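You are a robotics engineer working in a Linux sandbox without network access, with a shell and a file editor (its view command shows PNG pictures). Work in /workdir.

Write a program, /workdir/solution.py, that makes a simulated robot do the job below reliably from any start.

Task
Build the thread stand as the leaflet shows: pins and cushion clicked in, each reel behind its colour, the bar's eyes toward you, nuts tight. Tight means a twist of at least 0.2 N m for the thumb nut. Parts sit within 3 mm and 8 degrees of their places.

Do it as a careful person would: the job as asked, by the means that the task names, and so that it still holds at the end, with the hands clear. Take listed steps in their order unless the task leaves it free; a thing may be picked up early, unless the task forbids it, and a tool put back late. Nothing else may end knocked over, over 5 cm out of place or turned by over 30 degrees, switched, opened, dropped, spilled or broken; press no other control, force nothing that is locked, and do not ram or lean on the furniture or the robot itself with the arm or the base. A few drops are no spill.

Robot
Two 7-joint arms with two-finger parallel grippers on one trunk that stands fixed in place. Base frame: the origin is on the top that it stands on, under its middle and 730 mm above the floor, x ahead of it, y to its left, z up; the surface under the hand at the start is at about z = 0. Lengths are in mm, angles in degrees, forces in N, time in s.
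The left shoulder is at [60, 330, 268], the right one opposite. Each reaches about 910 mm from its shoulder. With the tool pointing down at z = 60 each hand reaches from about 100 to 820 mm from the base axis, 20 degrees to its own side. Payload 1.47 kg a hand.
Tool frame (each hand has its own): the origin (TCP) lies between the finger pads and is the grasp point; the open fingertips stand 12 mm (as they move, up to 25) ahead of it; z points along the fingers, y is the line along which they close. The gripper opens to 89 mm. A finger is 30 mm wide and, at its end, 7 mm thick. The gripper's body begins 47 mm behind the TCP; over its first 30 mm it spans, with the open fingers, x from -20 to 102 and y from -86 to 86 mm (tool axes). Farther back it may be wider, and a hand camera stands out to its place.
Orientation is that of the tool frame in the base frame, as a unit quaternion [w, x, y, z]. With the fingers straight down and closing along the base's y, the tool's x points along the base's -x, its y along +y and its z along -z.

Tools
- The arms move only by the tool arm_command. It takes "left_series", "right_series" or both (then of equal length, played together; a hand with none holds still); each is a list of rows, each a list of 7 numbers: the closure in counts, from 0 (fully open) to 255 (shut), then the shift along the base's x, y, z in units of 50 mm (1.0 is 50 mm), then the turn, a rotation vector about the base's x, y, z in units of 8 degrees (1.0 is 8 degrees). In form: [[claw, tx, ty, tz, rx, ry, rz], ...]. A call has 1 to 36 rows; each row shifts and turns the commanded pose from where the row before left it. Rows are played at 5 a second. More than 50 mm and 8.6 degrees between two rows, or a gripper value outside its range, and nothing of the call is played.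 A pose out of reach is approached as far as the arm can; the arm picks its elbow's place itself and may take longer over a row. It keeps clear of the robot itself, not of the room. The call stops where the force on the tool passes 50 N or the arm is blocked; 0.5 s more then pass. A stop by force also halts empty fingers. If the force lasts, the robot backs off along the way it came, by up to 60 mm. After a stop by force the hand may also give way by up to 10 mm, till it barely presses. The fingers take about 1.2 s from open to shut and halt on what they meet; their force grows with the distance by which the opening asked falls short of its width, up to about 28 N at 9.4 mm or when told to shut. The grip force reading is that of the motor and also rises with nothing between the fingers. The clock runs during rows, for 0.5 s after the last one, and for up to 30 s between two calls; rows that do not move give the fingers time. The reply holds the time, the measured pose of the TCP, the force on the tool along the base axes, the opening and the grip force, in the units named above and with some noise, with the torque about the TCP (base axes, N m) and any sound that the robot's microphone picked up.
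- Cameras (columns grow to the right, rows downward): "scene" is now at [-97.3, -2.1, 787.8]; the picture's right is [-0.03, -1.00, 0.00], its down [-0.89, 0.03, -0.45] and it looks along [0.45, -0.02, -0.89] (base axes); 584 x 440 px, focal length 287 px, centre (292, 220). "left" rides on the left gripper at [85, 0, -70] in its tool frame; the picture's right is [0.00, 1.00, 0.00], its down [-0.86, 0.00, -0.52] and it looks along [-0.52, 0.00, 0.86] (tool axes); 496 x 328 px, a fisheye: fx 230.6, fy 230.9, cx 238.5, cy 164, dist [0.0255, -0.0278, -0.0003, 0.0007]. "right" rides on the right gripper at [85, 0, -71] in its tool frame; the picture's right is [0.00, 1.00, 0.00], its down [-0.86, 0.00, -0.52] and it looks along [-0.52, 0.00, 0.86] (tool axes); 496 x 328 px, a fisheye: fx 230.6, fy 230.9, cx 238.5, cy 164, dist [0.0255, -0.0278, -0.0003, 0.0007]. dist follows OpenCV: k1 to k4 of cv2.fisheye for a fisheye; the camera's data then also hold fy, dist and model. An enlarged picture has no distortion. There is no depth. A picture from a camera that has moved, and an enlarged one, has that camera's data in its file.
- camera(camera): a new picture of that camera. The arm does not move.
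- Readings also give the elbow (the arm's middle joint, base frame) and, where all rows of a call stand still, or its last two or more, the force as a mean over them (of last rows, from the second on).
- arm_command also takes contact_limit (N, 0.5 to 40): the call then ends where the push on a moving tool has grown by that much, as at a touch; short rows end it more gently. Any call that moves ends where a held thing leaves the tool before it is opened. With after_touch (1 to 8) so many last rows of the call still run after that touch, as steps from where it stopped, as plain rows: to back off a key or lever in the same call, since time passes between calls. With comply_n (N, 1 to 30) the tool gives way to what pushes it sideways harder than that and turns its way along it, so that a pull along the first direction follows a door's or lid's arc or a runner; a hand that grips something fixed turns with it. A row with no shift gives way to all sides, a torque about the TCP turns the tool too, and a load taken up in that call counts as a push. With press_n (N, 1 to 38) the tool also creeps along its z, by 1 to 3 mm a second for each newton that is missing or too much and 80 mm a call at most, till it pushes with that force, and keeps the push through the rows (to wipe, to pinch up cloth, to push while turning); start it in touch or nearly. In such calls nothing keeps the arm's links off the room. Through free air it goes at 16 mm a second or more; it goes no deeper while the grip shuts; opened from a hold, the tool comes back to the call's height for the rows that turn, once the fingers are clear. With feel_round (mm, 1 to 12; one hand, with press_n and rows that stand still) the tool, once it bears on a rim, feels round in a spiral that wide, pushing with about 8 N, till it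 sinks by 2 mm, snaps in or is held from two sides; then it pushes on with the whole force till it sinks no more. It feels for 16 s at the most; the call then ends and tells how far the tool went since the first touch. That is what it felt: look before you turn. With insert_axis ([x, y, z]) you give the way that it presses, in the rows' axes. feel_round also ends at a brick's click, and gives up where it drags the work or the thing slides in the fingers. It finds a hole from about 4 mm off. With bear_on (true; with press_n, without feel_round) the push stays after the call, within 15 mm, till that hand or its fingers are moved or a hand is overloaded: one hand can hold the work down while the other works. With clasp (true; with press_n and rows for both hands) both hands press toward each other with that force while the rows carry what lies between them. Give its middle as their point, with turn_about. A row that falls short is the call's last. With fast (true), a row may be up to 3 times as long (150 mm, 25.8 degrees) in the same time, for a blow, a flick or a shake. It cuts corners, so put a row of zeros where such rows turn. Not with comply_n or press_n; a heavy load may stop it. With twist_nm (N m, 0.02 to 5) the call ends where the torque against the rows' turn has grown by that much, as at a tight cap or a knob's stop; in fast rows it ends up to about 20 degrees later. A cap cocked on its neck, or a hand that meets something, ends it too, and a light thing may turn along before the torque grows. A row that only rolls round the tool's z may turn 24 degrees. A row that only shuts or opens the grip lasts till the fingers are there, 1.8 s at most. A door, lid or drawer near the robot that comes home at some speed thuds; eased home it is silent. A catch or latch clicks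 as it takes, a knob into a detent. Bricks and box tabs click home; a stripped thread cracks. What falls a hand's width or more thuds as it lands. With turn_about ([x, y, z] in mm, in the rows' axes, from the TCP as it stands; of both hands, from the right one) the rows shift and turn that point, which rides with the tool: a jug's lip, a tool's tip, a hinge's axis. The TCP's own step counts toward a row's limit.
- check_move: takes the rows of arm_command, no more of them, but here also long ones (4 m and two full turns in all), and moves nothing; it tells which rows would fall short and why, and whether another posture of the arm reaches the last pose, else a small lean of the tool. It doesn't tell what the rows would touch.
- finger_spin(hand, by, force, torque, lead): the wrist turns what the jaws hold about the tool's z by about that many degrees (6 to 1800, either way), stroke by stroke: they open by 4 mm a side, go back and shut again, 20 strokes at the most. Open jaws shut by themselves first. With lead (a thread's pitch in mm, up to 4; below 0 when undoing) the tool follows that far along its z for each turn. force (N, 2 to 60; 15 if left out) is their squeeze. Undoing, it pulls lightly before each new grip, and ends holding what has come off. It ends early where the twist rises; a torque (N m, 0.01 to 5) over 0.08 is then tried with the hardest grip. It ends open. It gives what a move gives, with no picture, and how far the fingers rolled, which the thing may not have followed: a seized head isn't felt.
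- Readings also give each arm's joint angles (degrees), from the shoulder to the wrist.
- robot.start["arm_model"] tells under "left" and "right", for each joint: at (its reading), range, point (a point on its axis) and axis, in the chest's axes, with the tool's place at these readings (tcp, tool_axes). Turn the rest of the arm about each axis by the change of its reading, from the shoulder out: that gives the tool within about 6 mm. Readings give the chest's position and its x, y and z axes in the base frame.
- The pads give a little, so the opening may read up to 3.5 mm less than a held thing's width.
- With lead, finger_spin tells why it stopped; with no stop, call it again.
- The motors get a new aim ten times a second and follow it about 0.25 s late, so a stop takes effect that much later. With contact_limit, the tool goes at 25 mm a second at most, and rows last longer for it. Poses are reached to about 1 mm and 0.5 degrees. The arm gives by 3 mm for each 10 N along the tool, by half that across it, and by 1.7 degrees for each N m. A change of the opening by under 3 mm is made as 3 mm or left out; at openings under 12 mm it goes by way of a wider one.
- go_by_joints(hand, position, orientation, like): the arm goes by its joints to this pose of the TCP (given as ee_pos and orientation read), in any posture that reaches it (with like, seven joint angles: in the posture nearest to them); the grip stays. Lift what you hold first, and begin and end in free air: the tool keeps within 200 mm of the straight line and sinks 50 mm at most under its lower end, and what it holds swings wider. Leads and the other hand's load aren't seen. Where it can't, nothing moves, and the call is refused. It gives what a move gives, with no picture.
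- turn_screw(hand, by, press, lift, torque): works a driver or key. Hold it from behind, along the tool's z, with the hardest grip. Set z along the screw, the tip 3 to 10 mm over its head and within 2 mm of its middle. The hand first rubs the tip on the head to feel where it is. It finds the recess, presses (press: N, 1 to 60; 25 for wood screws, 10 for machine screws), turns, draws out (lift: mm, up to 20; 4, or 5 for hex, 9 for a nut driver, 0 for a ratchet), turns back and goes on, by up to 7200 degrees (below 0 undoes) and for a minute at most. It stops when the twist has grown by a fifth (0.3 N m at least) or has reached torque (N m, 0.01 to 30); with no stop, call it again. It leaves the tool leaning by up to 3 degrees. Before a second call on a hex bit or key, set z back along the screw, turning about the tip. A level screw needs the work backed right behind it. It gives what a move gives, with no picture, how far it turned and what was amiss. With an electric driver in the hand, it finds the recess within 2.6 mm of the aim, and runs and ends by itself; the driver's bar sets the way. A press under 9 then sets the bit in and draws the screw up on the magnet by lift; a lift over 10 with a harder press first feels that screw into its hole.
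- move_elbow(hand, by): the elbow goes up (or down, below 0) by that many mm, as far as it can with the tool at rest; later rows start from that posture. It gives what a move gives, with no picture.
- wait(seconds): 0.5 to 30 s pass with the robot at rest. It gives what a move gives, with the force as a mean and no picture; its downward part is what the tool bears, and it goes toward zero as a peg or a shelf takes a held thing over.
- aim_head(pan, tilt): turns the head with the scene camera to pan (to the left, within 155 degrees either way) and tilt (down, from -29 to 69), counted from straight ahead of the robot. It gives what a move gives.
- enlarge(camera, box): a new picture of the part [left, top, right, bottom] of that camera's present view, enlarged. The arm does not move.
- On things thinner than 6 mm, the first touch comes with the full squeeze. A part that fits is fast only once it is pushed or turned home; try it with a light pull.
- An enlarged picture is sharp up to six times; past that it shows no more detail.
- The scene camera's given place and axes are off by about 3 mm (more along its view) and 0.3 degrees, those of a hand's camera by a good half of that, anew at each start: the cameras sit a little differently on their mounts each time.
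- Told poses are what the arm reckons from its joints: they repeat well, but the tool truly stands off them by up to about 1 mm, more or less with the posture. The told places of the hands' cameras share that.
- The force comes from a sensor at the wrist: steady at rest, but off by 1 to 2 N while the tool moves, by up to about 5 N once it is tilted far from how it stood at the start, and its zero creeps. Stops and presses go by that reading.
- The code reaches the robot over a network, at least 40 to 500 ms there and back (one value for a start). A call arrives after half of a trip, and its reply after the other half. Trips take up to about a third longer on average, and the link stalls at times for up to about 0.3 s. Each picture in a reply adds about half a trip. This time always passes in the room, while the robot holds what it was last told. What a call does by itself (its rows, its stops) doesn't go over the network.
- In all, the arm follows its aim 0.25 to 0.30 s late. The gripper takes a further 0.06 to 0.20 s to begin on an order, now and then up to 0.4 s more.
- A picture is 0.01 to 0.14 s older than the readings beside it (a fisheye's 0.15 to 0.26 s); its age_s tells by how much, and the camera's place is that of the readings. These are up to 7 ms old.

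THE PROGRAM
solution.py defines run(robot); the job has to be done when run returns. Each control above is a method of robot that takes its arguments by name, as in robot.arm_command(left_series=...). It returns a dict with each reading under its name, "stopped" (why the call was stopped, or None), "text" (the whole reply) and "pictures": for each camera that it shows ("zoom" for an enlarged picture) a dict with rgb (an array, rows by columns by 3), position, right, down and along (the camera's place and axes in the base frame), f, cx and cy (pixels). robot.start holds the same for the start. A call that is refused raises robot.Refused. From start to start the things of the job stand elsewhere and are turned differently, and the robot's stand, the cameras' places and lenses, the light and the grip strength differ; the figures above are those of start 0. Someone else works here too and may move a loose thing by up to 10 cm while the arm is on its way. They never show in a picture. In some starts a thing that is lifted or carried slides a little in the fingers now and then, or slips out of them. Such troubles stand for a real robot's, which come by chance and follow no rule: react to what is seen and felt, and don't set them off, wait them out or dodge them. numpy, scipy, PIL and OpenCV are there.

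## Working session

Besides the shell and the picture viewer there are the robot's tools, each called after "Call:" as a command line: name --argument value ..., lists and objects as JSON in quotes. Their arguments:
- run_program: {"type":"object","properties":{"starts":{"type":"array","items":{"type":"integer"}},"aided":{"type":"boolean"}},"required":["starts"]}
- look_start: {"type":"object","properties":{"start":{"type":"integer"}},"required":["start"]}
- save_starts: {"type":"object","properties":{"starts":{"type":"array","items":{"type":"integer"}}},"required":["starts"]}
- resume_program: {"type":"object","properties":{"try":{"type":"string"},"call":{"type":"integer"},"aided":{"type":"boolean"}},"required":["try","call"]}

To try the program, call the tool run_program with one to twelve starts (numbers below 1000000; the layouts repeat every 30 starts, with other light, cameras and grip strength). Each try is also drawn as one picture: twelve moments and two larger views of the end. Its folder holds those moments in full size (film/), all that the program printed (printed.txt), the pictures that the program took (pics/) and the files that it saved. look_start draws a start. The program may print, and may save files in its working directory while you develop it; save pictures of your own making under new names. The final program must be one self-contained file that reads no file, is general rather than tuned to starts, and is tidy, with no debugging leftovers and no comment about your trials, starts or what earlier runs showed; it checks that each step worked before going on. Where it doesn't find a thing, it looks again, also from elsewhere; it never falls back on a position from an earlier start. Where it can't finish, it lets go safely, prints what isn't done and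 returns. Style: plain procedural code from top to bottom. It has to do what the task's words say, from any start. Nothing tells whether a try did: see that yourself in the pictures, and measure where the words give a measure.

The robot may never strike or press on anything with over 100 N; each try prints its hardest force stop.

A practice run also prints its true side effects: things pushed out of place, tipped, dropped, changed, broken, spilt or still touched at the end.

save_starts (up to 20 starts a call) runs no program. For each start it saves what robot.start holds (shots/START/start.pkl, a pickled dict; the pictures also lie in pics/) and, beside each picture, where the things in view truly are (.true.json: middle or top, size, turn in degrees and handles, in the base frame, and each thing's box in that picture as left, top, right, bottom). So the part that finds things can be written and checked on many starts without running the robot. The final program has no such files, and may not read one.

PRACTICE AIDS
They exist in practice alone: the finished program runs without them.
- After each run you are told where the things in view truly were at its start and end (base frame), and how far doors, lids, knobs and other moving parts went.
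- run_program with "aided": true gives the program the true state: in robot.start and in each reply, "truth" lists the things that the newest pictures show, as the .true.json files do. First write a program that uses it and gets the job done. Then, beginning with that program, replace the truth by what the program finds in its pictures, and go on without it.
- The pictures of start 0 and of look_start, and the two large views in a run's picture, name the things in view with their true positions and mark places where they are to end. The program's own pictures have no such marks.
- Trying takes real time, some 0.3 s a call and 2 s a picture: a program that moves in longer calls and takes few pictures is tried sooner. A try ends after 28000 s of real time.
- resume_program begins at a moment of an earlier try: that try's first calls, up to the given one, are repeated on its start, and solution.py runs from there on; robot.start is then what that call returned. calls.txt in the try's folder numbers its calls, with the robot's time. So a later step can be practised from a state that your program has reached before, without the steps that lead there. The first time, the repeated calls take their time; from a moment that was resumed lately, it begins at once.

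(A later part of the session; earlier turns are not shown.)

```bash
cd /workdir; ls; cat dev/mk.sh; wc -l src/*.py; grep -l leant runs/041*/log.txt runs/041*/printed.txt 2>/dev/null; ls runs | tail -20
```

```text
clean_036.py
dev
pics
runs
shots
solution.py
src
src_019
src_020
src_023
src_026
src_030
src_036
src_037
src_038
start0
#!/bin/bash
# mk.sh [dev file ...] : sources + optional practice files
cd /workdir; cat src/[a-z]_*.py "$@" > solution.py; python -c "import ast;ast.parse(open('solution.py').read())"; python -m pyflakes solution.py 2>/dev/null | head; wc -l solution.py
  114 src/a_head.py
   81 src/b_shapes.py
  177 src/c_move.py
  288 src/d_see.py
  151 src/e_base.py
  231 src/f_find.py
  472 src/g_hand.py
   99 src/h_run.py
 1613 total
037_start235
037_start236
037_start237
038_start234
039_start240
039_start241
039_start242
039_start243
039_start244
039_start245
039_start246
039_start247
039_start248
039_start249
039_start252
039_start253
041_start15
041_start247
041_start253
041_start403
```

```bash
cd /workdir; cat src/a_head.py src/b_shapes.py src/c_move.py
```

```text
"""Build the thread stand: base facing the robot, pins, reels, thimble, cushion, bar, nuts.

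Lengths are in mm and angles in degrees. Things are found by laying the outline of their known
shape over the edges in a picture: roughly in the scene camera, then closely in a hand camera.
"""
import cv2
import numpy as np
from scipy.optimize import least_squares, linear_sum_assignment
from scipy.spatial.transform import Rotation

UP = np.array([0.0, 0.0, 1.0])
LEVEL = np.eye(3)
SIDE = {'left': 1, 'right': -1}
OTHER = {'left': 'right', 'right': 'left'}
TIP = 24.7           # from the TCP to the fingertips
WRIST = 240.0        # from the TCP back to the wrist
FOLDED = 232.0       # how near to its shoulder the wrist of a low hand can come
TRAVEL = 205.0       # TCP height that clears the posts and keeps the wrist under the wall cabinet
COLUMNS = [(0, 0, 40), (60, 330, 70), (60, -330, 70)]    # the robot's mast and shoulders: x, y, radius
TABLE = (70, -520), (590, 520)    # the part of the table where things are looked for
RIM = 12.0           # the height of a tray's rim
MEETING = np.array([330.0, 0.0, 265.0])    # where one hand passes a part to the other

# The base in its own frame: x along it, y from the colour dots toward the posts, z from the table.
DECK = 16.0
ROW = [-107.5 + 43 * k for k in range(6)]
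DOTS = np.array([(x, -57, DECK) for x in ROW])
HOLES = np.array([(x, -30, DECK) for x in ROW])
CUSHION_HOLE = np.array([-40, 42, DECK])
PEG_FOOT = np.array([45, 42, DECK])
POST_FEET = np.array([(-115, 42, DECK), (115, 42, DECK)])
LAY_BY = np.array([0, -120, 0])    # clear table before the base
BAR_HOLES = np.array([(-115, 0, 6), (115, 0, 6)])    # in the bar's own frame
CORNERS = np.array([(-135, -68, DECK), (135, -68, DECK), (135, 68, DECK), (-135, 68, DECK)])
# The places and yaws over the base from which a hand's camera is calibrated; mirrored for the left hand.
VIEWPOINTS = [(0, 10, 200, 10), (0, -25, 85, 0), (-20, -45, 185, 90), (0, -90, 185, 180), (20, -45, 185, 250)]

# For each kind of part, in the leaflet's order: its width in the grip, how far the fingers open for it, how far over
# its middle the TCP takes it, half its height, how far over its seat it begins to enter, and its seats on the base.
PARTS = {
    'pin': {'width': 6, 'opening': 17, 'grip': 4, 'half': 37, 'entry': 11, 'seats': HOLES + 26 * UP},
    'reel': {'width': 28.5, 'opening': 43, 'grip': 20, 'half': 24, 'entry': 61, 'seats': HOLES + 26 * UP},
    'thimble': {'width': 17.5, 'opening': 28, 'grip': 23, 'half': 11, 'entry': 14, 'seats': [PEG_FOOT + 11 * UP]},
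    'cushion': {'width': 40, 'opening': 55, 'grip': 18, 'half': 22, 'entry': 11, 'seats': [CUSHION_HOLE + 11 * UP]},
    'bar': {'width': 18, 'opening': 40, 'grip': 20, 'half': 6, 'entry': 22, 'seats': [POST_FEET.mean(0) + 95 * UP]},
    'nut': {'width': 26, 'opening': 39, 'grip': 19.5, 'half': 8, 'entry': 10, 'seats': POST_FEET + 109 * UP},
}

# For each turned part: the height of its middle as it stands ready and, for a grip that leaves its top free,
# how far along it from its middle the fingers reach and its width there.
FALLS = {
    'pin': {'standing': 44, 'foot': 15, 'width': 6},
    'reel': {'standing': 29, 'foot': -6, 'width': 28.5},
    'thimble': {'standing': 13, 'foot': -4, 'width': 18.5},
    'cushion': {'standing': 29, 'foot': -13, 'width': 6},
    'nut': {'standing': 14, 'foot': -4, 'width': 12},
}

state = {}           # what is known so far; begin() lists its entries
aims = {}            # for each hand, the pose and the closure that it was last told
things = []          # the loose parts as last seen
seats = []           # the parts' places on the base, in the leaflet's order


# ---------------------------------------------------------------- geometry

def spin(vector):
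    """The rotation matrix of a rotation vector."""
    return Rotation.from_rotvec(vector, degrees=True).as_matrix()


def turn_between(rot, other):
    """The rotation vector that takes one rotation matrix to the other."""
    return Rotation.from_matrix(other @ rot.T).as_rotvec(degrees=True)


def heading(way):
    return float(np.degrees(np.arctan2(way[1], way[0])))


def wrap(angle):
    return (angle + 180) % 360 - 180


def tool_rot(yaw, lean=0.0):
    """The tool pointing down, then yawed (0: camera toward the robot) and leant (above 0: camera up)."""
    return spin(yaw * UP) @ np.diag([-1.0, 1.0, -1.0]) @ spin([0, lean, 0])


def on_base(points):
    """Points of the base's own frame in the robot's frame."""
    place, rot = state['base']
    return place + np.asarray(points, float) @ rot.T


def ring(radius, centre, spacing=1.5):
    """Points and tangents of a level circle."""
    angle = np.linspace(0, 2 * np.pi, max(10, int(2 * np.pi * radius / spacing)), endpoint=False)
    c, s = np.cos(angle), np.sin(angle)
    return np.stack([centre[0] + radius * c, centre[1] + radius * s, centre[2] + 0 * c, -s, c, 0 * c], 1)


def line(start, end, spacing=1.5):
    """Points and tangents of a straight edge."""
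    way = np.subtract(end, start)
    count = max(1, round(np.linalg.norm(way) / spacing))
    points = start + (np.arange(count)[:, None] + 0.5) / count * way
    return np.hstack([points, np.tile(way / np.linalg.norm(way), (count, 1))])


def polygon(corners, spacing):
    return np.vstack([line(a, b, spacing) for a, b in zip(corners, np.roll(corners, -1, 0))])


# ---------------------------------------------------------------- shapes
# A turned part has a profile of (radius, height) about its middle and the rims that show as edges;
# any other has a wire of edge points. 'skin' is a ring on which its colour is read.

SHAPES = {
    'pin': {'profile': [(2, -37), (2.9, -36), (2.9, -26), (6.05, -26), (6.05, -23.15), (3, -23.15),
                        (3, 33.7), (1.5, 37)],
            'rims': [(6.05, -23.15), (1.5, 37)], 'skin': (5, -23.15)},
    'reel': {'profile': [(13.65, -24), (14.55, -22.85), (14.55, -19.95), (13.65, -18.8), (13, -18.8),
                         (13, 18.8), (13.65, 18.8), (14.55, 19.95), (14.55, 22.85), (13.65, 24)],
             'rims': [(13, -18.8), (3.75, 24)], 'skin': (13, -6)},
    'cushion': {'profile': [(2.9, -22), (2.9, -11), (20, -11), (20, 1.15), (19, 1.15), (19.2, 7.4), (16.25, 13.8),
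                            (10, 19.5), (3, 22)], 'rims': [(19, 1.15)], 'skin': (17.7, 10.6)},
    'thimble': {'profile': [(9.5, -11), (9.5, -8.9), (8.95, -7.9), (8.2, 7), (5.55, 11)],
                'rims': [(5.55, 11), (9.5, -11), (7.1, -11)], 'skin': (8.55, 0)},
    'nut': {'profile': [(6, -8), (6, -3), (13.25, -3), (13.25, 7)], 'skin': (8, 7),
            'rims': [(13.25, 7), (3.25, 7), (6, -8), (3.25, -8)]},
    'bar': {'wire': np.vstack([polygon([(-130, -9, 6), (130, -9, 6), (130, 9, 6), (-130, 9, 6)], 4)]
                              + [ring(3.6, hole, 1) for hole in BAR_HOLES]
                              + [ring(r, (x, -12.3, 1)) for x in ROW for r in (3.1, 4.7)]), 'skin': (5, 6)},
    'base': {'wire': np.vstack([polygon(CORNERS, 8)] + [ring(6.2, dot) for dot in DOTS]
                               + [ring(3.1, hole) for hole in (*HOLES, CUSHION_HOLE)]),
             'fixtures': [('post', POST_FEET[0]), ('post', POST_FEET[1]), ('peg', PEG_FOOT)]},
    'fingers': {'wire': np.vstack([line((15, side * y, low), (15, side * y, high), 1) for side in (-1, 1)
                                   for y, low, high in ((6.5, 7, 23), (11.8, -14, 5))])},
    'dot': {'wire': ring(6.2, (0, 0, 0))},
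    'hole': {'wire': ring(3.6, (0, 0, 0))},
    'peg': {'profile': [(6, 0), (6, 9.55), (4.05, 13.9)], 'rims': [(4.05, 13.9)]},
    'post': {'profile': [(6.5, 0), (6.5, 88.9), (3, 88.9), (3, 109.2), (2.1, 111)], 'rims': [(6.5, 88.9), (2.1, 111)]},
}


def unhidden(shape, points, eye):
    """Which of these points on a turned part the eye sees; all in the part's own frame."""
    radii, heights = np.array(shape['profile'], float).T
    way = (eye - points) / np.linalg.norm(eye - points, axis=1, keepdims=True)
    path = points[:, None] + way[:, None] * np.geomspace(0.7, 100, 26)[:, None]
    return ~(np.hypot(path[..., 0], path[..., 1]) < np.interp(path[..., 2], heights, radii, 0, 0) - 0.1).any(1)


def turned_edges(shape, eye):
    """The rims and the silhouette of a turned part, in its own frame."""
    profile = np.array([(0, shape['profile'][0][1])] + shape['profile'] + [(0, shape['profile'][-1][1])], float)
    slopes = np.diff(profile, axis=0)
    reach, bearing = max(np.hypot(*eye[:2]), 1e-6), np.arctan2(eye[1], eye[0])
    edges = [ring(r, (0, 0, z)) for r, z in shape['rims']]
    for k, ((r, z), (dr, dz)) in enumerate(zip(profile[1:-1], slopes[1:])):
        cosine = (r + dr / max(dz, 1e-6) * (eye[2] - z)) / reach
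        if dz > 0.3 and abs(cosine) < 1:
            for angle in (bearing - np.arccos(cosine), bearing + np.arccos(cosine)):
                out = np.array([np.cos(angle), np.sin(angle), 0])
                edges.append(line(r * out + z * UP, (r + dr) * out + (z + dz) * UP))
        if r > 0 and (r, z) not in shape['rims'] and slopes[k, 0] * dz > slopes[k, 1] * dr:
            corner = ring(r, (0, 0, z))
            outward = corner[:, :2] @ eye[:2] / r - r
            facing = [rise * outward - run * (eye[2] - z) > 0 for run, rise in slopes[k:k + 2]]
            edges.append(corner[facing[0] != facing[1]])
    edges = np.vstack(edges)
    return edges[unhidden(shape, edges[:, :3], eye)]


def outline(kind, place, rot, eye):
    """Points and tangents of the edges that a thing shows to the eye; on the base, seated parts hide some."""
    shape, eye = SHAPES[kind], (eye - place) @ rot
    edges = shape['wire'] if 'wire' in shape else turned_edges(shape, eye)
    for fixture, foot in shape.get('fixtures', []):
        edges = np.vstack([edges, turned_edges(SHAPES[fixture], eye - foot)[::2] + [*foot, 0, 0, 0]])
    for seat in seats if kind == 'base' else []:
        if seat['done'] and seat['kind'] != 'bar':
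            edges = edges[unhidden(SHAPES[seat['kind']], edges[:, :3] - seat['at'], eye - seat['at'])]
    return place + edges[:, :3] @ rot.T, edges[:, 3:] @ rot.T


def surface(kind, place, rot):
    """Points on a thing that a hand must keep clear of."""
    shape = SHAPES[kind]
    edges = shape['wire'] if 'wire' in shape else np.vstack([ring(r, (0, 0, z), 3) for r, z in shape['profile']])
    fixtures = [surface(fixture, place + rot @ foot, rot) for fixture, foot in shape.get('fixtures', [])]
    return np.vstack([place + edges[:, :3] @ rot.T] + fixtures)


# ---------------------------------------------------------------- moving

def call(control, **arguments):
    reply = getattr(state['robot'], control)(**arguments)
    if 'left_ee_pos' in reply:
        state['reading'] = reply
        state['clicked'] |= any(sound in str(reply.get('heard')) for sound in ('snap', 'click'))
    return reply


def tool_pose(hand):
    w, x, y, z = state['reading'][hand + '_orientation']
    return np.array(state['reading'][hand + '_ee_pos'], float), Rotation.from_quat([x, y, z, w]).as_matrix()


def finger_gap(hand):
    return state['reading'][hand + '_finger_gap']


def load_on(hand):
    return -state['reading'][hand + '_contact_force'][2]


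def closure(gap):
    return float(np.interp(gap, [0, 6, 12, 22.4, 36.7, 54, 72, 88.7], [255, 235, 220, 190, 150, 100, 50, 0]))


def from_shoulder(hand, place):
    return np.subtract(place[:2], [60, 330 * SIDE[hand]])


def wrist_shift(hand, place):
    """The shift from over this place that keeps the wrist clear of its shoulder and of the wall cabinet."""
    way = from_shoulder(hand, place)
    return way * max(0, FOLDED / np.linalg.norm(way) - 1) - [max(0, place[0] - state['farthest'] - 10), 0]


def wrist_strain(hand, place, yaw):
    """About how far the last joint stands from the middle of its range at this pose."""
    return abs(wrap(SIDE[hand] * (yaw - heading(from_shoulder(hand, place))) + 172))


def posture(hand, place, rot):
    """About the joint angles of this pose when the elbow is up."""
    way = from_shoulder(hand, place - WRIST * rot[:, 2])
    reach, forearm = np.linalg.norm(way), spin(heading(way) * UP) @ spin([0, 105, 0])
    twist, bend, roll = Rotation.from_matrix(forearm.T @ rot @ spin(180 * UP)).as_euler('ZYZ', degrees=True)
    joints = np.array([heading(way), 0.19 * reach - 89, 0, 184 - 0.17 * reach, twist, bend, roll])
    return joints * np.resize([-SIDE[hand], 1], 7)


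def take_aim(hand):
    """Go on from where the tool is, after it was stopped or has moved by itself."""
    place, rot = tool_pose(hand)
    yaw = heading(rot[:, 1]) - 90
    aims[hand].update(place=place, rot=rot, yaw=yaw, lean=float(np.degrees(np.arctan2(rot[2, 0], -rot[2, 2]))))


def rows_to(hand, place, yaw=None, lean=None, step=40.0, count=None):
    """The rows of a straight move from the hand's aim; the aim moves on to its end."""
    aim = aims[hand]
    start = np.array([*aim['place'], aim['yaw'], aim['lean']])
    way = np.array([*place, aim['yaw'] if yaw is None else yaw, aim['lean'] if lean is None else lean]) - start
    way[3] = wrap(way[3])
    askew = turn_between(tool_rot(*start[3:]), aim['rot'])
    count = count or int(max(np.linalg.norm(way[:3]) / step, (np.hypot(*way[3:]) + np.linalg.norm(askew)) / 7)) + 1
    rows = []
    for k in range(1, count + 1):
        pose = start + way * k / count
        rot = spin(askew * (1 - k / count)) @ tool_rot(*pose[3:])
        rows.append([aim['claw']] + (way[:3] / count / 50).tolist() + (turn_between(aim['rot'], rot) / 8).tolist())
        aim.update(place=pose[:3], rot=rot, yaw=pose[3], lean=pose[4])
    return rows


def still(hand, count):
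    return [[aims[hand]['claw'], 0, 0, 0, 0, 0, 0]] * count


def play(series, **options):
    """Play rows on one hand or both, and let the tools come to rest. True if they got to their aims."""
    length = max(len(rows) for rows in series.values()) + 2
    series = {hand: rows + still(hand, length - len(rows)) for hand, rows in series.items()}
    for first in range(0, length, 36):
        batch = {hand + '_series': rows[first:first + 36] for hand, rows in series.items()}
        stopped = call('arm_command', **batch, **options)['stopped']
        if stopped:
            break
    arrived = not stopped
    for hand in series:
        place, rot = tool_pose(hand)
        miss, turn = place - aims[hand]['place'], turn_between(rot, aims[hand]['rot'])
        if stopped or np.linalg.norm(miss) > 10 or np.linalg.norm(turn) > 5:
            take_aim(hand)
            arrived = False
    return arrived


def move(hand, place, yaw=None, lean=None, step=40.0, **options):
    return play({hand: rows_to(hand, place, yaw, lean, step)}, **options)


def swing(hand, place, yaw, lean=0.0, detour=True):
    """Go through free air by the joints, with the elbow up and off the side wall; if need be by the resting place."""
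    rot = tool_rot(yaw, lean)
    if place[0] - WRIST * rot[0, 2] > state['farthest'] + 25:
        return False
    try:
        call('go_by_joints', hand=hand, position=[float(v) for v in place], like=posture(hand, place, rot).tolist(),
             orientation=np.roll(Rotation.from_matrix(rot).as_quat(), 1).tolist())
    except state['robot'].Refused:
        return (detour and swing(hand, rest_place(hand), 90 * SIDE[hand], detour=False)
                and swing(hand, place, yaw, lean, detour=False))
    take_aim(hand)
    return np.linalg.norm(aims[hand]['place'] - place) < 5 and abs(wrap(aims[hand]['yaw'] - yaw)) < 3


def rise(hand, height):
    place = aims[hand]['place']
    return place[2] > height - 5 or move(hand, [*place[:2], height])


def travel(hand, place, yaw, lean=0.0, height=TRAVEL):
    """Up, across and down till a touch; a short way is gone at the height of its end."""
    if np.linalg.norm((place - aims[hand]['place'])[:2]) < 20 and abs(wrap(yaw - aims[hand]['yaw'])) < 15:
        return rise(hand, place[2]) and move(hand, place, yaw, lean, contact_limit=8)
    return (rise(hand, height) and swing(hand, np.array([*place[:2], max(height, place[2])]), yaw, lean)
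            and (place[2] >= height or move(hand, place, yaw, lean, contact_limit=8)))


def settle(hand):
    """Take out what the tool stands off its aim."""
    for _ in range(2):
        place, rot = tool_pose(hand)
        miss = aims[hand]['place'] - place
        turn = turn_between(rot, aims[hand]['rot'])
        if np.linalg.norm(miss[:2]) < 0.7 and np.abs(turn).max() < 0.3:
            return
        row = [aims[hand]['claw']] + (0.8 * miss / 50).tolist() + (0.8 * turn / 8).tolist()
        call('arm_command', **{hand + '_series': [row] + still(hand, 2)})


def set_gap(gap, *hands):
    for hand in hands:
        aims[hand]['claw'] = closure(gap)
    call('arm_command', **{hand + '_series': still(hand, 3) for hand in hands})


def rest_place(hand, out=0):
    return np.array([330, (365 + out) * SIDE[hand], 230.0])


def park(*hands, out=0):
    """Take the hands aside, out of the head's view of the work; farther out, one leaves all room to the other."""
    return all([travel(hand, rest_place(hand, out), 90 * SIDE[hand]) for hand in hands
                if np.linalg.norm(aims[hand]['place'] - rest_place(hand, out)) > 5])


def unfold_arms():
    """Bring both arms aside, low under the wall cabinet and off the side wall. True if they got there."""
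    elbow = state['reading']['left_elbow']
    if elbow[0] > 130 and elbow[2] > 450:
        call('move_elbow', hand='left', by=440 - elbow[2])
        take_aim('left')
    move('left', [*aims['left']['place'][:2], min(aims['left']['place'][2], 240)], step=25)
    move('left', rest_place('left'), step=25)
    if state['reading']['right_elbow'][1] < -480:
        x, y, z = aims['right']['place']
        move('right', [x, y + 80, min(z, 270)], step=25)
    for hand in SIDE:
        if not swing(hand, rest_place(hand), 90 * SIDE[hand]):
            move(hand, [300, 280 * SIDE[hand], TRAVEL], step=25)
            if not swing(hand, rest_place(hand), 90 * SIDE[hand]):
                return False
    return True
```

```bash
cd /workdir; cat src/g_hand.py
```

```text
# ---------------------------------------------------------------- room for the hand

def obstacles(without=None):
    """Points on the robot's own columns, on the base, on the parts that sit on it and on the loose parts."""
    columns = [ring(radius, (x, y, z), 12)[:, :3] for x, y, radius in COLUMNS for z in range(20, 400, 40)]
    parts = [surface(part['kind'], part['place'], part['rot']) for part in things + seated() if part is not without]
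    return np.vstack(columns + [surface('base', *state['base'])] + parts)


def clearance(points, place, rot, gap):
    """How far these points stay from the fingers, their brackets, the gripper's body, the camera and the wrist."""
    x, y, z = ((points - place) @ rot).T
    boxes = [(-15, 15, gap / 2 + 7, TIP), (-15, 15, gap / 2 + 17, TIP - 22),
             (-20, 20, max(50, gap / 2 + 42), TIP - 59), (-20, 102, 50, -47), (-55, 102, 60, -90)]
    return min(np.max([back - x, x - front, np.abs(y) - side, z - end], 0).min() for back, front, side, end in boxes)


def room_at(pose, gap, points):
    """The clearance of the hand on its way down to a pose (place, yaw, lean)."""
    return min(clearance(points, pose[0] + up * UP, tool_rot(*pose[1:]), gap) for up in (0, 25, 50))


def roomiest(hand, poses, gap, points, rims=()):
    """Of these poses, the one that leaves most room, suits the arm best and is least like those that have failed."""
    def merit(pose):
        place, yaw, lean = pose
        roll = wrist_strain(hand, place, yaw)
        cramped = max(0, np.linalg.norm(wrist_shift(hand, place - WRIST * tool_rot(yaw, lean)[:, 2])) - 8)
        balked = sum(max(0, 1 - abs(wrap(2 * (yaw - other))) / 90) + (abs(wrap(yaw - other)) < 40)
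                     + max(0, 1 - np.linalg.norm(place - at) / 20) for at, other in state['balked'])
        effort = 0.01 * roll + 0.5 * max(roll - 135, 0) + 0.2 * abs(lean) + cramped
        on_rim = np.clip(2 - room_at(pose, gap, rims), 0, 10) if len(rims) else 0
        return min(room_at(pose, gap, points), 9) - 0.7 * on_rim - effort - 5 * balked

    return max(poses, key=merit)


# ---------------------------------------------------------------- taking a part

def holds(hand, width=None):
    """Whether the shut fingers have something between them, and of this width if one is given."""
    gap = finger_gap(hand)
    return aims[hand]['claw'] == 255 and gap > 2.5 and (width is None or abs(gap - width + 1) < 3.2)


def slant_for(thing):
    """The angle between a part's top and the palm at which it is taken: 0, 90 or 180."""
    return int(np.digitize(-thing['rot'][2, 2], [-0.64, 0.7])) * 90


def by_foot(thing):
    """Whether a part is taken by its foot: if that points up, or if it lies where there is room for it."""
    slant = slant_for(thing)
    return slant == 180 or (slant == 90 and np.linalg.norm(thing['place'] - on_base(LAY_BY)) < 40)


def grip_pose(hand, thing, yaw, aside=0):
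    """The pose that takes an upright part, so far aside of the pads' middle; it leans where the wrist has no room."""
    shift = wrist_shift(hand, thing['place'])
    lean = float(np.clip(np.linalg.norm(shift) / 4.6 / np.cos(np.radians(yaw - heading(shift))), -23, 8))
    tips = thing['place'] + (PARTS[thing['kind']]['grip'] - TIP) * UP
    return tips - tool_rot(yaw, lean) @ [np.clip(aside - 0.3 * lean, -8, 8), 0, TIP], yaw, lean


def fallen_grips(thing, yaw):
    """The poses that take a fallen part with this yaw; one that lies may be taken anywhere along it, and askew."""
    kind, axis, slant = thing['kind'], thing['rot'][:, 2], slant_for(thing)
    toward = tool_rot(yaw)[:, 0] @ axis
    square = float(np.clip(np.copysign(slant, toward) - np.degrees(np.arctan2(toward, axis[2])), -20, 20))
    if slant != 90:
        choices = [(FALLS[kind]['foot'] if slant else PARTS[kind]['grip'] - TIP, 0)]
    elif by_foot(thing):
        choices = [(FALLS[kind]['foot'] - 15, 0)]
    else:
        choices = [(share * PARTS[kind]['half'], askew)
                   for share in (0, 0.2, -0.1, 0.4, 0.6, 0.8) for askew in (0, -15, 15, 30)]
    poses = []
    for along, askew in choices:
        lean, pads = square + askew, [-0.3 * askew, 0, TIP - 7 * (slant == 90)]
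        if -24 < lean < 36:
            poses.append((thing['place'] + along * axis - tool_rot(yaw, lean) @ pads, yaw, lean))
    return poses


def round_about(thing):
    """The obstacles round a part, without what a fallen one may rest on."""
    points = obstacles(thing)
    return points if upright(thing) else points[points[:, 2] > thing['place'][2] - 2]


def by_rim(thing):
    """Whether the fingers might come down on a rim that was seen beside an upright part."""
    low = thing['place'][2] + PARTS[thing['kind']]['grip'] - TIP < RIM - 4
    return low and any(np.linalg.norm((point - thing['place'])[:2]) < 32 for point in thing.get('rims', []))


def best_grip(hand, thing):
    """The roomiest grip with no neighbour before the camera; for the bar, one that suits the wrist all the way."""
    kind, axis = thing['kind'], thing['rot'][:, 2]
    if kind == 'bar':
        ends = (thing['place'], heading(thing['rot'][:, 0])), (state['base'][0], heading(state['base'][1][:, 0]))
        flip = min((0, 180), key=lambda flip: max(wrist_strain(hand, place, yaw + flip) for place, yaw in ends))
        return grip_pose(hand, thing, ends[0][1] + flip)
    ways = [thing['place'] - other['place'] for other in things if other is not thing]
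    blocked = [heading(way) for way in ways if np.linalg.norm(way) < 60]
    yaws = [yaw for yaw in range(0, 360, 6) if all(abs(wrap(yaw - other)) > 9 for other in blocked)]
    if upright(thing):
        asides = (0, -8, 8) if by_rim(thing) else (0,)
        poses = [grip_pose(hand, thing, yaw, aside) for aside in asides for yaw in yaws]
    else:
        yaws = yaws if axis[2] < -0.999 else (heading(axis), heading(-axis))
        poses = [pose for yaw in yaws for pose in fallen_grips(thing, yaw)]
    return roomiest(hand, poses, PARTS[kind]['opening'], round_about(thing), thing.get('rims', ()))


def look_closely(hand, thing):
    """Hover over a part and find it in the hand's camera. The pose that takes it, or None if it is not there."""
    kind, part = thing['kind'], PARTS[thing['kind']]
    hover = part['half'] + TIP - part['grip'] + (65 if kind == 'bar' else 22)
    for _ in range(4):
        place, yaw, lean = best_grip(hand, thing)
        found = {'score': 0}
        if travel(hand, place + hover * UP, yaw, lean):
            span = thing['rot'] @ ([115, 0, 0] if kind == 'bar' else part['half'] * (0.6 if upright(thing) else 1) * UP)
            pic = look(hand, [thing['place'] - span, thing['place'] + span], 36)
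            found = fit_any_way(pic, thing)
        if found['score'] < 0.4:
            state['balked'].append((place, yaw))
            state['missed'].append(thing['place'])
            return None
        moved = np.linalg.norm((found['place'] - thing['place'])[:2])
        thing.update(place=found['place'], rot=found['rot'], sight=found['sight'])
        if thing['doubtful'] and not len(thing.get('rims', ())):
            thing['rims'] = rims_round(pic, thing['place'], things + seated() + [thing])
        plain = upright(thing) and kind != 'bar' and not by_rim(thing)
        pose = grip_pose(hand, thing, yaw) if plain else best_grip(hand, thing)
        if moved < 8 and abs(wrap(pose[1] - yaw)) < 20:
            return pose
    return None


def take(hand, thing):
    """Shut the fingers on a part. True if they hold it."""
    kind, part = thing['kind'], PARTS[thing['kind']]
    set_gap(part['opening'], hand)
    pose = look_closely(hand, thing)
    if pose is None:
        return False
    state['balked'].append(pose[:2])
    if not upright(thing) and room_at(pose, part['opening'], round_about(thing)) < -1.5 * len(state['balked']):
        return False
    state['touched'].add(kind)
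    if not move(hand, pose[0] + (part['half'] + TIP - part['grip'] + 10) * UP, *pose[1:], contact_limit=6):
        return False
    settle(hand)
    state['unladen'] = load_on(hand)
    if not move(hand, pose[0], contact_limit=4):
        if tool_pose(hand)[0][2] > pose[0][2] + (14 if slant_for(thing) == 90 else 6.5):
            return False
        move(hand, aims[hand]['place'] + UP)
    set_gap(0, hand)
    place, rot = tool_pose(hand)
    state['held'] = (thing['place'] - place) @ rot * [1, 0, 1], rot.T @ thing['rot']
    state['taken'] = place, *pose[1:]
    if holds(hand, (FALLS if by_foot(thing) else PARTS)[kind]['width']):
        return True
    if not holds(hand):
        state['missed'].append(thing['place'])
    set_gap(part['opening'], hand)
    return False


def lift(hand, thing):
    """Lift what was taken, unless it is caught on something or too heavy for a part. True if it came."""
    place = aims[hand]['place']
    if move(hand, place + 14 * UP, contact_limit=8) and holds(hand) and load_on(hand) < state['unladen'] + 1.7:
        things[:] = [other for other in things if other is not thing]
        return True
    if holds(hand):
        state['missed'].append(thing['place'])
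        move(hand, place, contact_limit=3)
    set_gap(PARTS[thing['kind']]['opening'], hand)
    return False


def put_back(hand, kind):
    """Set a held part down where it was taken; if the arm does not get there, lower it where it is."""
    place, yaw, lean = state['taken']
    if not any(travel(hand, place + 40 * UP, yaw, lean) for _ in range(2)):
        place = np.array([*aims[hand]['place'][:2], TIP])
    move(hand, place - 2 * UP, contact_limit=3)
    set_gap(PARTS[kind]['opening'], hand)


def held_slant():
    """How far the held part's top is turned from the palm toward the camera."""
    axis = state['held'][1][:, 2]
    return float(np.degrees(np.arctan2(axis[0], -axis[2])))


def lay_by(hand, thing):
    """Lay a part that was taken lying on the clear table before the base. True if it lies there."""
    part, (offset, turn) = PARTS[thing['kind']], state['held']
    middle, lean = on_base(LAY_BY) + part['width'] / 2 * UP, held_slant() - np.copysign(90, held_slant())
    state['balked'] = []
    poses = [(middle - tool_rot(yaw, lean) @ offset, yaw, lean) for yaw in range(0, 360, 6)]
    place, yaw, lean = roomiest(hand, poses, part['opening'], obstacles())
    if not (travel(hand, place + 30 * UP, yaw, lean) and holds(hand)):
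        return False
    move(hand, place - 3 * UP, step=8, contact_limit=2)
    set_gap(part['opening'], hand)
    thing.update(place=middle, rot=tool_rot(yaw, lean) @ turn, views=[], rims=())
    return True


def hand_over(giver, taker, kind):
    """Pass a part that is held by its foot to the other hand, which takes it by its top. True if that hand has it."""
    part, (offset, turn), slant = PARTS[kind], state['held'], held_slant()
    yaw = np.copysign(90, slant) * SIDE[giver]
    giving, taking = tool_rot(yaw, slant / 2), tool_rot(yaw, -slant / 2)
    fingers = (np.array([(x, 0, z) for x in (-15, 15) for z in np.arange(TIP, -20, -1)]) - offset) @ giving.T @ taking
    depth = max(part['grip'], TIP + 2.5 - fingers[np.abs(fingers[:, 0]) < 19, 2].min(initial=TIP))
    set_gap(part['opening'], taker)
    if (travel(giver, MEETING - giving @ offset, yaw, slant / 2) and holds(giver)
            and swing(taker, MEETING - (depth + 70) * taking[:, 2], yaw, -slant / 2)):
        move(taker, MEETING - (depth + part['half'] + 12) * taking[:, 2])
        settle(giver)
        settle(taker)
        move(taker, MEETING - depth * taking[:, 2], step=4, contact_limit=3)
        set_gap(0, taker)
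        if holds(taker) and finger_gap(taker) < part['width'] + 2.5:
            place, rot = tool_pose(taker)
            state['held'] = (MEETING - place) @ rot * [1, 0, 1], rot.T @ giving @ turn
            set_gap(part['opening'], giver)
            move(giver, aims[giver]['place'] - 70 * giving[:, 2])
            park(giver, out=90)
            move(taker, [*MEETING[:2], TRAVEL], lean=0.0)
            return holds(taker)
        set_gap(part['opening'], taker)
        move(taker, aims[taker]['place'] - 70 * taking[:, 2])
    park(taker, out=90)
    return False


def top_free(thing):
    """Whether the other hand can get at the top of a fallen part that is held."""
    offset, turn = state['held']
    length = PARTS[thing['kind']]['half'] + (offset - [0, 0, TIP - 7]) @ turn[:, 2] - 15
    return by_foot(thing) or (length > 19 and abs(held_slant()) > 80)


def set_right(hand, thing):
    """Lift a part that was taken and, if it had fallen, get hold of its top. The hand that then has it, or None."""
    lifted = lift(hand, thing)
    if lifted and slant_for(thing) and not top_free(thing):
        lifted = lay_by(hand, thing) and take(hand, thing) and lift(hand, thing)
    if lifted and not slant_for(thing):
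        return hand
    if lifted and top_free(thing) and hand_over(hand, OTHER[hand], thing['kind']):
        return OTHER[hand]
    return None


# ---------------------------------------------------------------- placing a part

def held_in(pic, kind, offset, turn):
    """The likeliest pose of a held part in its hand's picture, if it may have slid and tilted between the pads."""
    def merit(found):
        slid, tilted = (found['place'] - place) @ rot[:, 0] - offset[0], turn_between(rot @ turn, found['rot'])
        return found['score'] - 0.012 * abs(slid) - 0.003 * np.linalg.norm(tilted)

    place, rot, _ = pic['fingers']
    patch = np.array([(x, 0, z) for x in np.arange(-10, 10, 0.5) for z in np.arange(0, 4, 0.5)])
    guesses = []
    for tilt in (0, -5, 5, -11, 11, -18, 18):
        pose = rot @ spin([0, tilt, 0]) @ turn
        for z in np.arange(max(offset[2] - 24, PARTS[kind]['grip'] - 12), TIP + PARTS[kind]['half'] - 6, 4):
            places = place + (patch + z * UP) @ rot.T
            scores = scan(pic, kind, pose, places, 0.5)
            guesses.append((scores.max() - 0.003 * abs(tilt), places[scores.argmax()], pose))
    fits = [fit(pic, kind, *guess[1:], [2, 0.2, 2, 0, 2, 0], rot, (10, 6, 4, 3, 2))
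            for guess in sorted(guesses, key=lambda guess: -guess[0])[:6]]
    return max(fits, key=merit)


def measure_held(hand, kind):
    """Find how the part sits between the fingers; it counts as slid or tilted only where the picture shows that."""
    place, rot = tool_pose(hand)
    offset, turn = state['held']
    half = PARTS[kind]['half']
    ends = [(-115, 0, 0), (90, 0, 0)] if kind == 'bar' else [(0, 0, -half), (0, 0, 0.7 * half)]
    pic = dict(look(hand, place + (offset + np.array(ends) @ turn.T) @ rot.T, 28), holding=True)
    slack = [1, 0.2, 1, 0, 0.2, 0.3 * (kind == 'bar')]
    stayed = fit(pic, kind, place + rot @ offset, rot @ turn, slack, rot, (16, 10, 6, 4, 3, 2))
    moved = held_in(pic, kind, offset, turn)
    best = moved if moved['score'] > max(0.42, stayed['score'] + 0.07) else stayed
    if best['score'] > 0.36:
        state['held'] = (best['place'] - place) @ rot, rot.T @ best['rot']
    return best['score'] > 0.36


def measure_base(hand, seat):
    """Find the base in the hand's camera, about where it was. True if it shows there.

    The held bar hides both posts, so what that picture tells is averaged with what was known.
    """
    hidden = seat['kind'] in ('bar', 'nut')
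    pic = look(hand, on_base(np.vstack([CORNERS * [0.8, 1, 1], seat['at']])), 10)
    found = base_in(pic, [3, 3, 0 if hidden else 1, 0, 0, 1])
    if found['score'] < (0.33 if hidden else 0.5) or abs(found['place'][2]) > 2.5:
        return False
    place, rot = state['base']
    share = 0.35 if seat['kind'] == 'bar' and np.linalg.norm(found['place'] - place) < 3 else 1
    state['base'] = place + share * (found['place'] - place), spin(share * turn_between(rot, found['rot'])) @ rot
    return True


def seated_pose(kind, middle, yaw):
    """The pose with about this yaw that puts the held part upright with its middle there."""
    offset, turn = state['held']
    lean = float(np.clip(held_slant(), -30, 30))
    if kind == 'bar':
        yaw += wrap(heading(state['base'][1][:, 0]) - heading(tool_rot(yaw, lean) @ turn[:, 0]))
    half = PARTS[kind]['half']
    return middle - half * UP - tool_rot(yaw, lean) @ (offset - half * turn[:, 2]), yaw, lean


def bring(hand, seat):
    """Carry the held part over its seat. True if it is there."""
    kind, part, middle = seat['kind'], PARTS[seat['kind']], on_base(seat['at'])
    points = obstacles()
    points = points[np.linalg.norm((points - middle)[:, :2], axis=1) > 10]
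    poses = [seated_pose(kind, middle, yaw) for yaw in range(0, 360, 6)]
    place, yaw, lean = roomiest(hand, poses, part['opening'], points)
    if not travel(hand, place + (part['entry'] + 28) * UP, yaw, lean):
        state['balked'].append((place, yaw))
        measure_held(hand, kind)
        return False
    return holds(hand)


def press(hand, force, rows=3, **feeling):
    """Press straight down, if asked after feeling round for the hole."""
    call('arm_command', **{hand + '_series': still(hand, rows)}, press_n=force, insert_axis=[0, 0, -1], **feeling)
    take_aim(hand)


def off_seat(hand, seat):
    """The way from the seat to the held part's middle."""
    place, rot = tool_pose(hand)
    return place + rot @ state['held'][0] - on_base(seat['at'])


def lower(hand, seat, nudge):
    """Line the part up and lower it to its seat, slowly where it enters. True unless it met something too early."""
    kind, entry = seat['kind'], PARTS[seat['kind']]['entry']
    measure_held(hand, kind)
    place, yaw, lean = seated_pose(kind, on_base(seat['at']) + nudge, aims[hand]['yaw'])
    if move(hand, place + (entry + 4) * UP, yaw, lean, contact_limit=4):
        settle(hand)
        rows = rows_to(hand, place + (entry - 5) * UP, step=1.2) + rows_to(hand, place - 3 * UP)
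        play({hand: rows}, contact_limit=3)
    short = off_seat(hand, seat)[2]
    if short > entry + 3.5:
        offset, turn = state['held']
        state['held'] = offset + [0, 0, min(short - entry, TIP + PARTS[kind]['half'] - 3 - offset[2])], turn
    return short <= entry + (-6 if kind == 'bar' else 3.5) and holds(hand)


def click_in(hand, seat):
    """Press a pin or the cushion into its hole; with no click, set it straight and press again. True if it is in."""
    straight = aims[hand]['place']
    press(hand, 28, feel_round=4)
    if state['clicked'] or not measure_held(hand, seat['kind']):
        return state['clicked']
    off, tilt = off_seat(hand, seat), tool_pose(hand)[1] @ state['held'][1]
    if off[2] > 6 or np.linalg.norm(off[:2]) > 4 or tilt[2, 2] < np.cos(np.radians(7)):
        return False
    move(hand, [*straight[:2], aims[hand]['place'][2]], step=1)
    press(hand, 30, rows=10)
    return True


def insert(hand, seat):
    """Press the part on into its seat. True if it is in; the bar must be on both posts."""
    kind, entry = seat['kind'], PARTS[seat['kind']]['entry']
    if kind in ('pin', 'cushion'):
        return click_in(hand, seat)
    if kind == 'bar':
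        press(hand, 10, rows=8)
        if off_seat(hand, seat)[2] > 1.5:
            measure_held(hand, kind)
        cocked = abs((tool_pose(hand)[1] @ state['held'][1])[2, 0]) * BAR_HOLES[1, 0]
        return off_seat(hand, seat)[2] + cocked < entry - 5
    if off_seat(hand, seat)[2] > (entry - 2.2 if kind == 'nut' else 2.5):
        press(hand, 10, feel_round=4)
    return off_seat(hand, seat)[2] < entry - 2.2


def enter(hand, seat):
    """Get the part into its seat. The bar would cock if pressed on a post's tip: it is tried lightly in a spiral."""
    nudges = [0.85 * np.sqrt(k) * spin(137.5 * k * UP)[0] for k in range(14 if seat['kind'] == 'bar' else 1)]
    return any(holds(hand) and lower(hand, seat, nudge) and insert(hand, seat) for nudge in nudges)


def press_home(hand, seat):
    """Press a part that stands in its seat home with the shut fingers. True if it clicked or is all the way down."""
    part = PARTS[seat['kind']]
    top = on_base(seat['at']) + (part['half'] + TIP) * UP
    move(hand, top + (part['entry'] + 6) * UP, lean=0.0)
    set_gap(0, hand)
    move(hand, top - 3 * UP, step=2, contact_limit=3)
    press(hand, 30, rows=10)
    home = state['clicked'] or tool_pose(hand)[0][2] < top[2] + 1
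    move(hand, top + (part['entry'] + 9) * UP)
    set_gap(part['opening'], hand)
    return home


def screw_down(hand, seat):
    """Turn the nut till it is tight; one that is held askew or shallowly is gripped afresh. True if the twist rose."""
    part = PARTS['nut']
    if np.linalg.norm(state['held'][0] - [0, 0, part['grip']]) > 2.5 or abs(aims[hand]['lean']) > 4:
        over = on_base(seat['at']) + (off_seat(hand, seat)[2] + part['grip']) * UP
        set_gap(part['opening'], hand)
        move(hand, over, lean=0.0, contact_limit=4)
        settle(hand)
        set_gap(0, hand)
    for _ in range(7):
        stopped = call('finger_spin', hand=hand, by=1800, force=20, torque=0.3, lead=1.0)['stopped']
        if stopped:
            break
    aims[hand]['claw'] = closure(finger_gap(hand))
    take_aim(hand)
    return 'torque asked' in str(stopped)


def sits(seat, camera):
    """Whether a camera shows the part home in its seat."""
    found = part_in(seat, camera)
    return found is not None and np.linalg.norm(found['place'] - on_base(seat['at'])) < 3


def finish_seat(hand, seat):
    """Make a part that has entered its seat fast and let go. True if it has clicked, or is seen to sit."""
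    kind, part = seat['kind'], PARTS[seat['kind']]
    fast = kind != 'nut' or screw_down(hand, seat)
    set_gap(part['opening'], hand)
    rise(hand, seat['at'][2] + part['half'] + TIP + 20)
    if kind in ('pin', 'cushion'):
        return state['clicked'] or press_home(hand, seat)
    if fast and sits(seat, hand):
        return True
    if kind == 'bar':
        press_home(hand, seat)
    return fast and find_base(table_pictures()) and sits(seat, 'scene')


def place_part(hand, seat):
    """Put the held part in its seat; where the hand does not see the base, the head looks for it. True if it sits."""
    state['balked'], base_known = [], False
    for _ in range(8):
        if bring(hand, seat):
            if not (measure_base(hand, seat) or base_known):
                base_known = find_base(table_pictures())
            elif enter(hand, seat):
                return finish_seat(hand, seat)
        if not holds(hand):
            break
    return False
```

```bash
cd /workdir; cat src/h_run.py
```

```text
# ---------------------------------------------------------------- the job

def attempt(seat):
    """Fetch the part for a seat and put it there, or go on with one that has already entered it. True if it sits."""
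    if part_for(seat) is None and not survey(seat):
        return False
    entered = part_in(seat, 'scene') if seat['tried'] else None
    thing = entered or part_for(seat)
    if thing is None:
        state['missed'].clear()
        return False
    hand = 'left' if thing['place'][1] > 0 else 'right'
    park(OTHER[hand], out=90)
    state['clicked'] = False
    if not take(hand, thing):
        return False
    seat['tried'] = True
    if entered and insert(hand, seat):
        return finish_seat(hand, seat)
    holder = set_right(hand, thing)
    return holder is not None and place_part(holder, seat)


def fill(seat, attempts):
    """Try to fill a seat; after any trouble, set down what is held and look at everything afresh. True if it sits."""
    state.update(balked=[], missed=[])
    for _ in range(attempts):
        try:
            if attempt(seat):
                return True
        except state['robot'].Refused:
            for hand in SIDE:
                take_aim(hand)
        for hand in filter(holds, SIDE):
            put_back(hand, seat['kind'])
        things.clear()
    return False


def build():
    """Fill the seats kind by kind; a seat that gives trouble waits till the others of its kind are done."""
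    for kind in PARTS:
        for attempts in (2, 3, 7):
            for seat in open_seats(kind):
                seat['done'] = fill(seat, attempts)
        if open_seats(kind):
            return


def withdraw():
    """Lower what a hand still holds till it touches, let go, and take both hands aside."""
    for hand in SIDE:
        take_aim(hand)
        if holds(hand):
            move(hand, [*aims[hand]['place'][:2], TIP], contact_limit=3)
            set_gap(finger_gap(hand) + 20, hand)
    park(*SIDE)


def begin(robot):
    state.clear()
    state.update({
        'robot': robot,
        'reading': robot.start,     # the latest readings
        'cameras': {},              # each camera's lens, mount and correction
        'base': None,               # the base's place and rotation
        'farthest': TABLE[1][0],    # the x of the farthest part; the wall cabinet hangs beyond it
        'spots': [],                # where parts were clearly seen to stand ready
        'first tiles': [],          # the table as first seen, to tell what has changed
        'first things': [],         # the loose parts in those pictures
        'touched': set(),           # the kinds of part that a hand has gone for
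        'missed': [],               # where the part for the present seat was sought in vain
        'balked': [],               # the places and yaws that have been tried for it
        'held': None,               # the held part's place and rotation in its tool's frame
        'taken': None,              # the pose in which it was taken
        'unladen': 0.0,             # the load on the tool just before that
        'clicked': False,           # whether it has been heard to click in
    })
    things.clear()
    seats[:] = [{'kind': kind, 'at': at, 'done': False, 'tried': False}
                for kind, part in PARTS.items() for at in part['seats']]
    for hand in SIDE:
        aims[hand] = {'claw': 0.0}
        take_aim(hand)
    note_cameras()


def run(robot):
    begin(robot)
    prepared = False
    try:
        prepared = unfold_arms() and prepare_base()
        if prepared:
            build()
    except robot.Refused as refusal:
        print('The robot refused a call:', refusal)
    withdraw()
    missing = ([] if prepared else ['base facing the robot']) + [seat['kind'] for seat in seats if not seat['done']]
    print('Not done: ' + ', '.join(missing) if missing else 'The thread stand is built.')
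```

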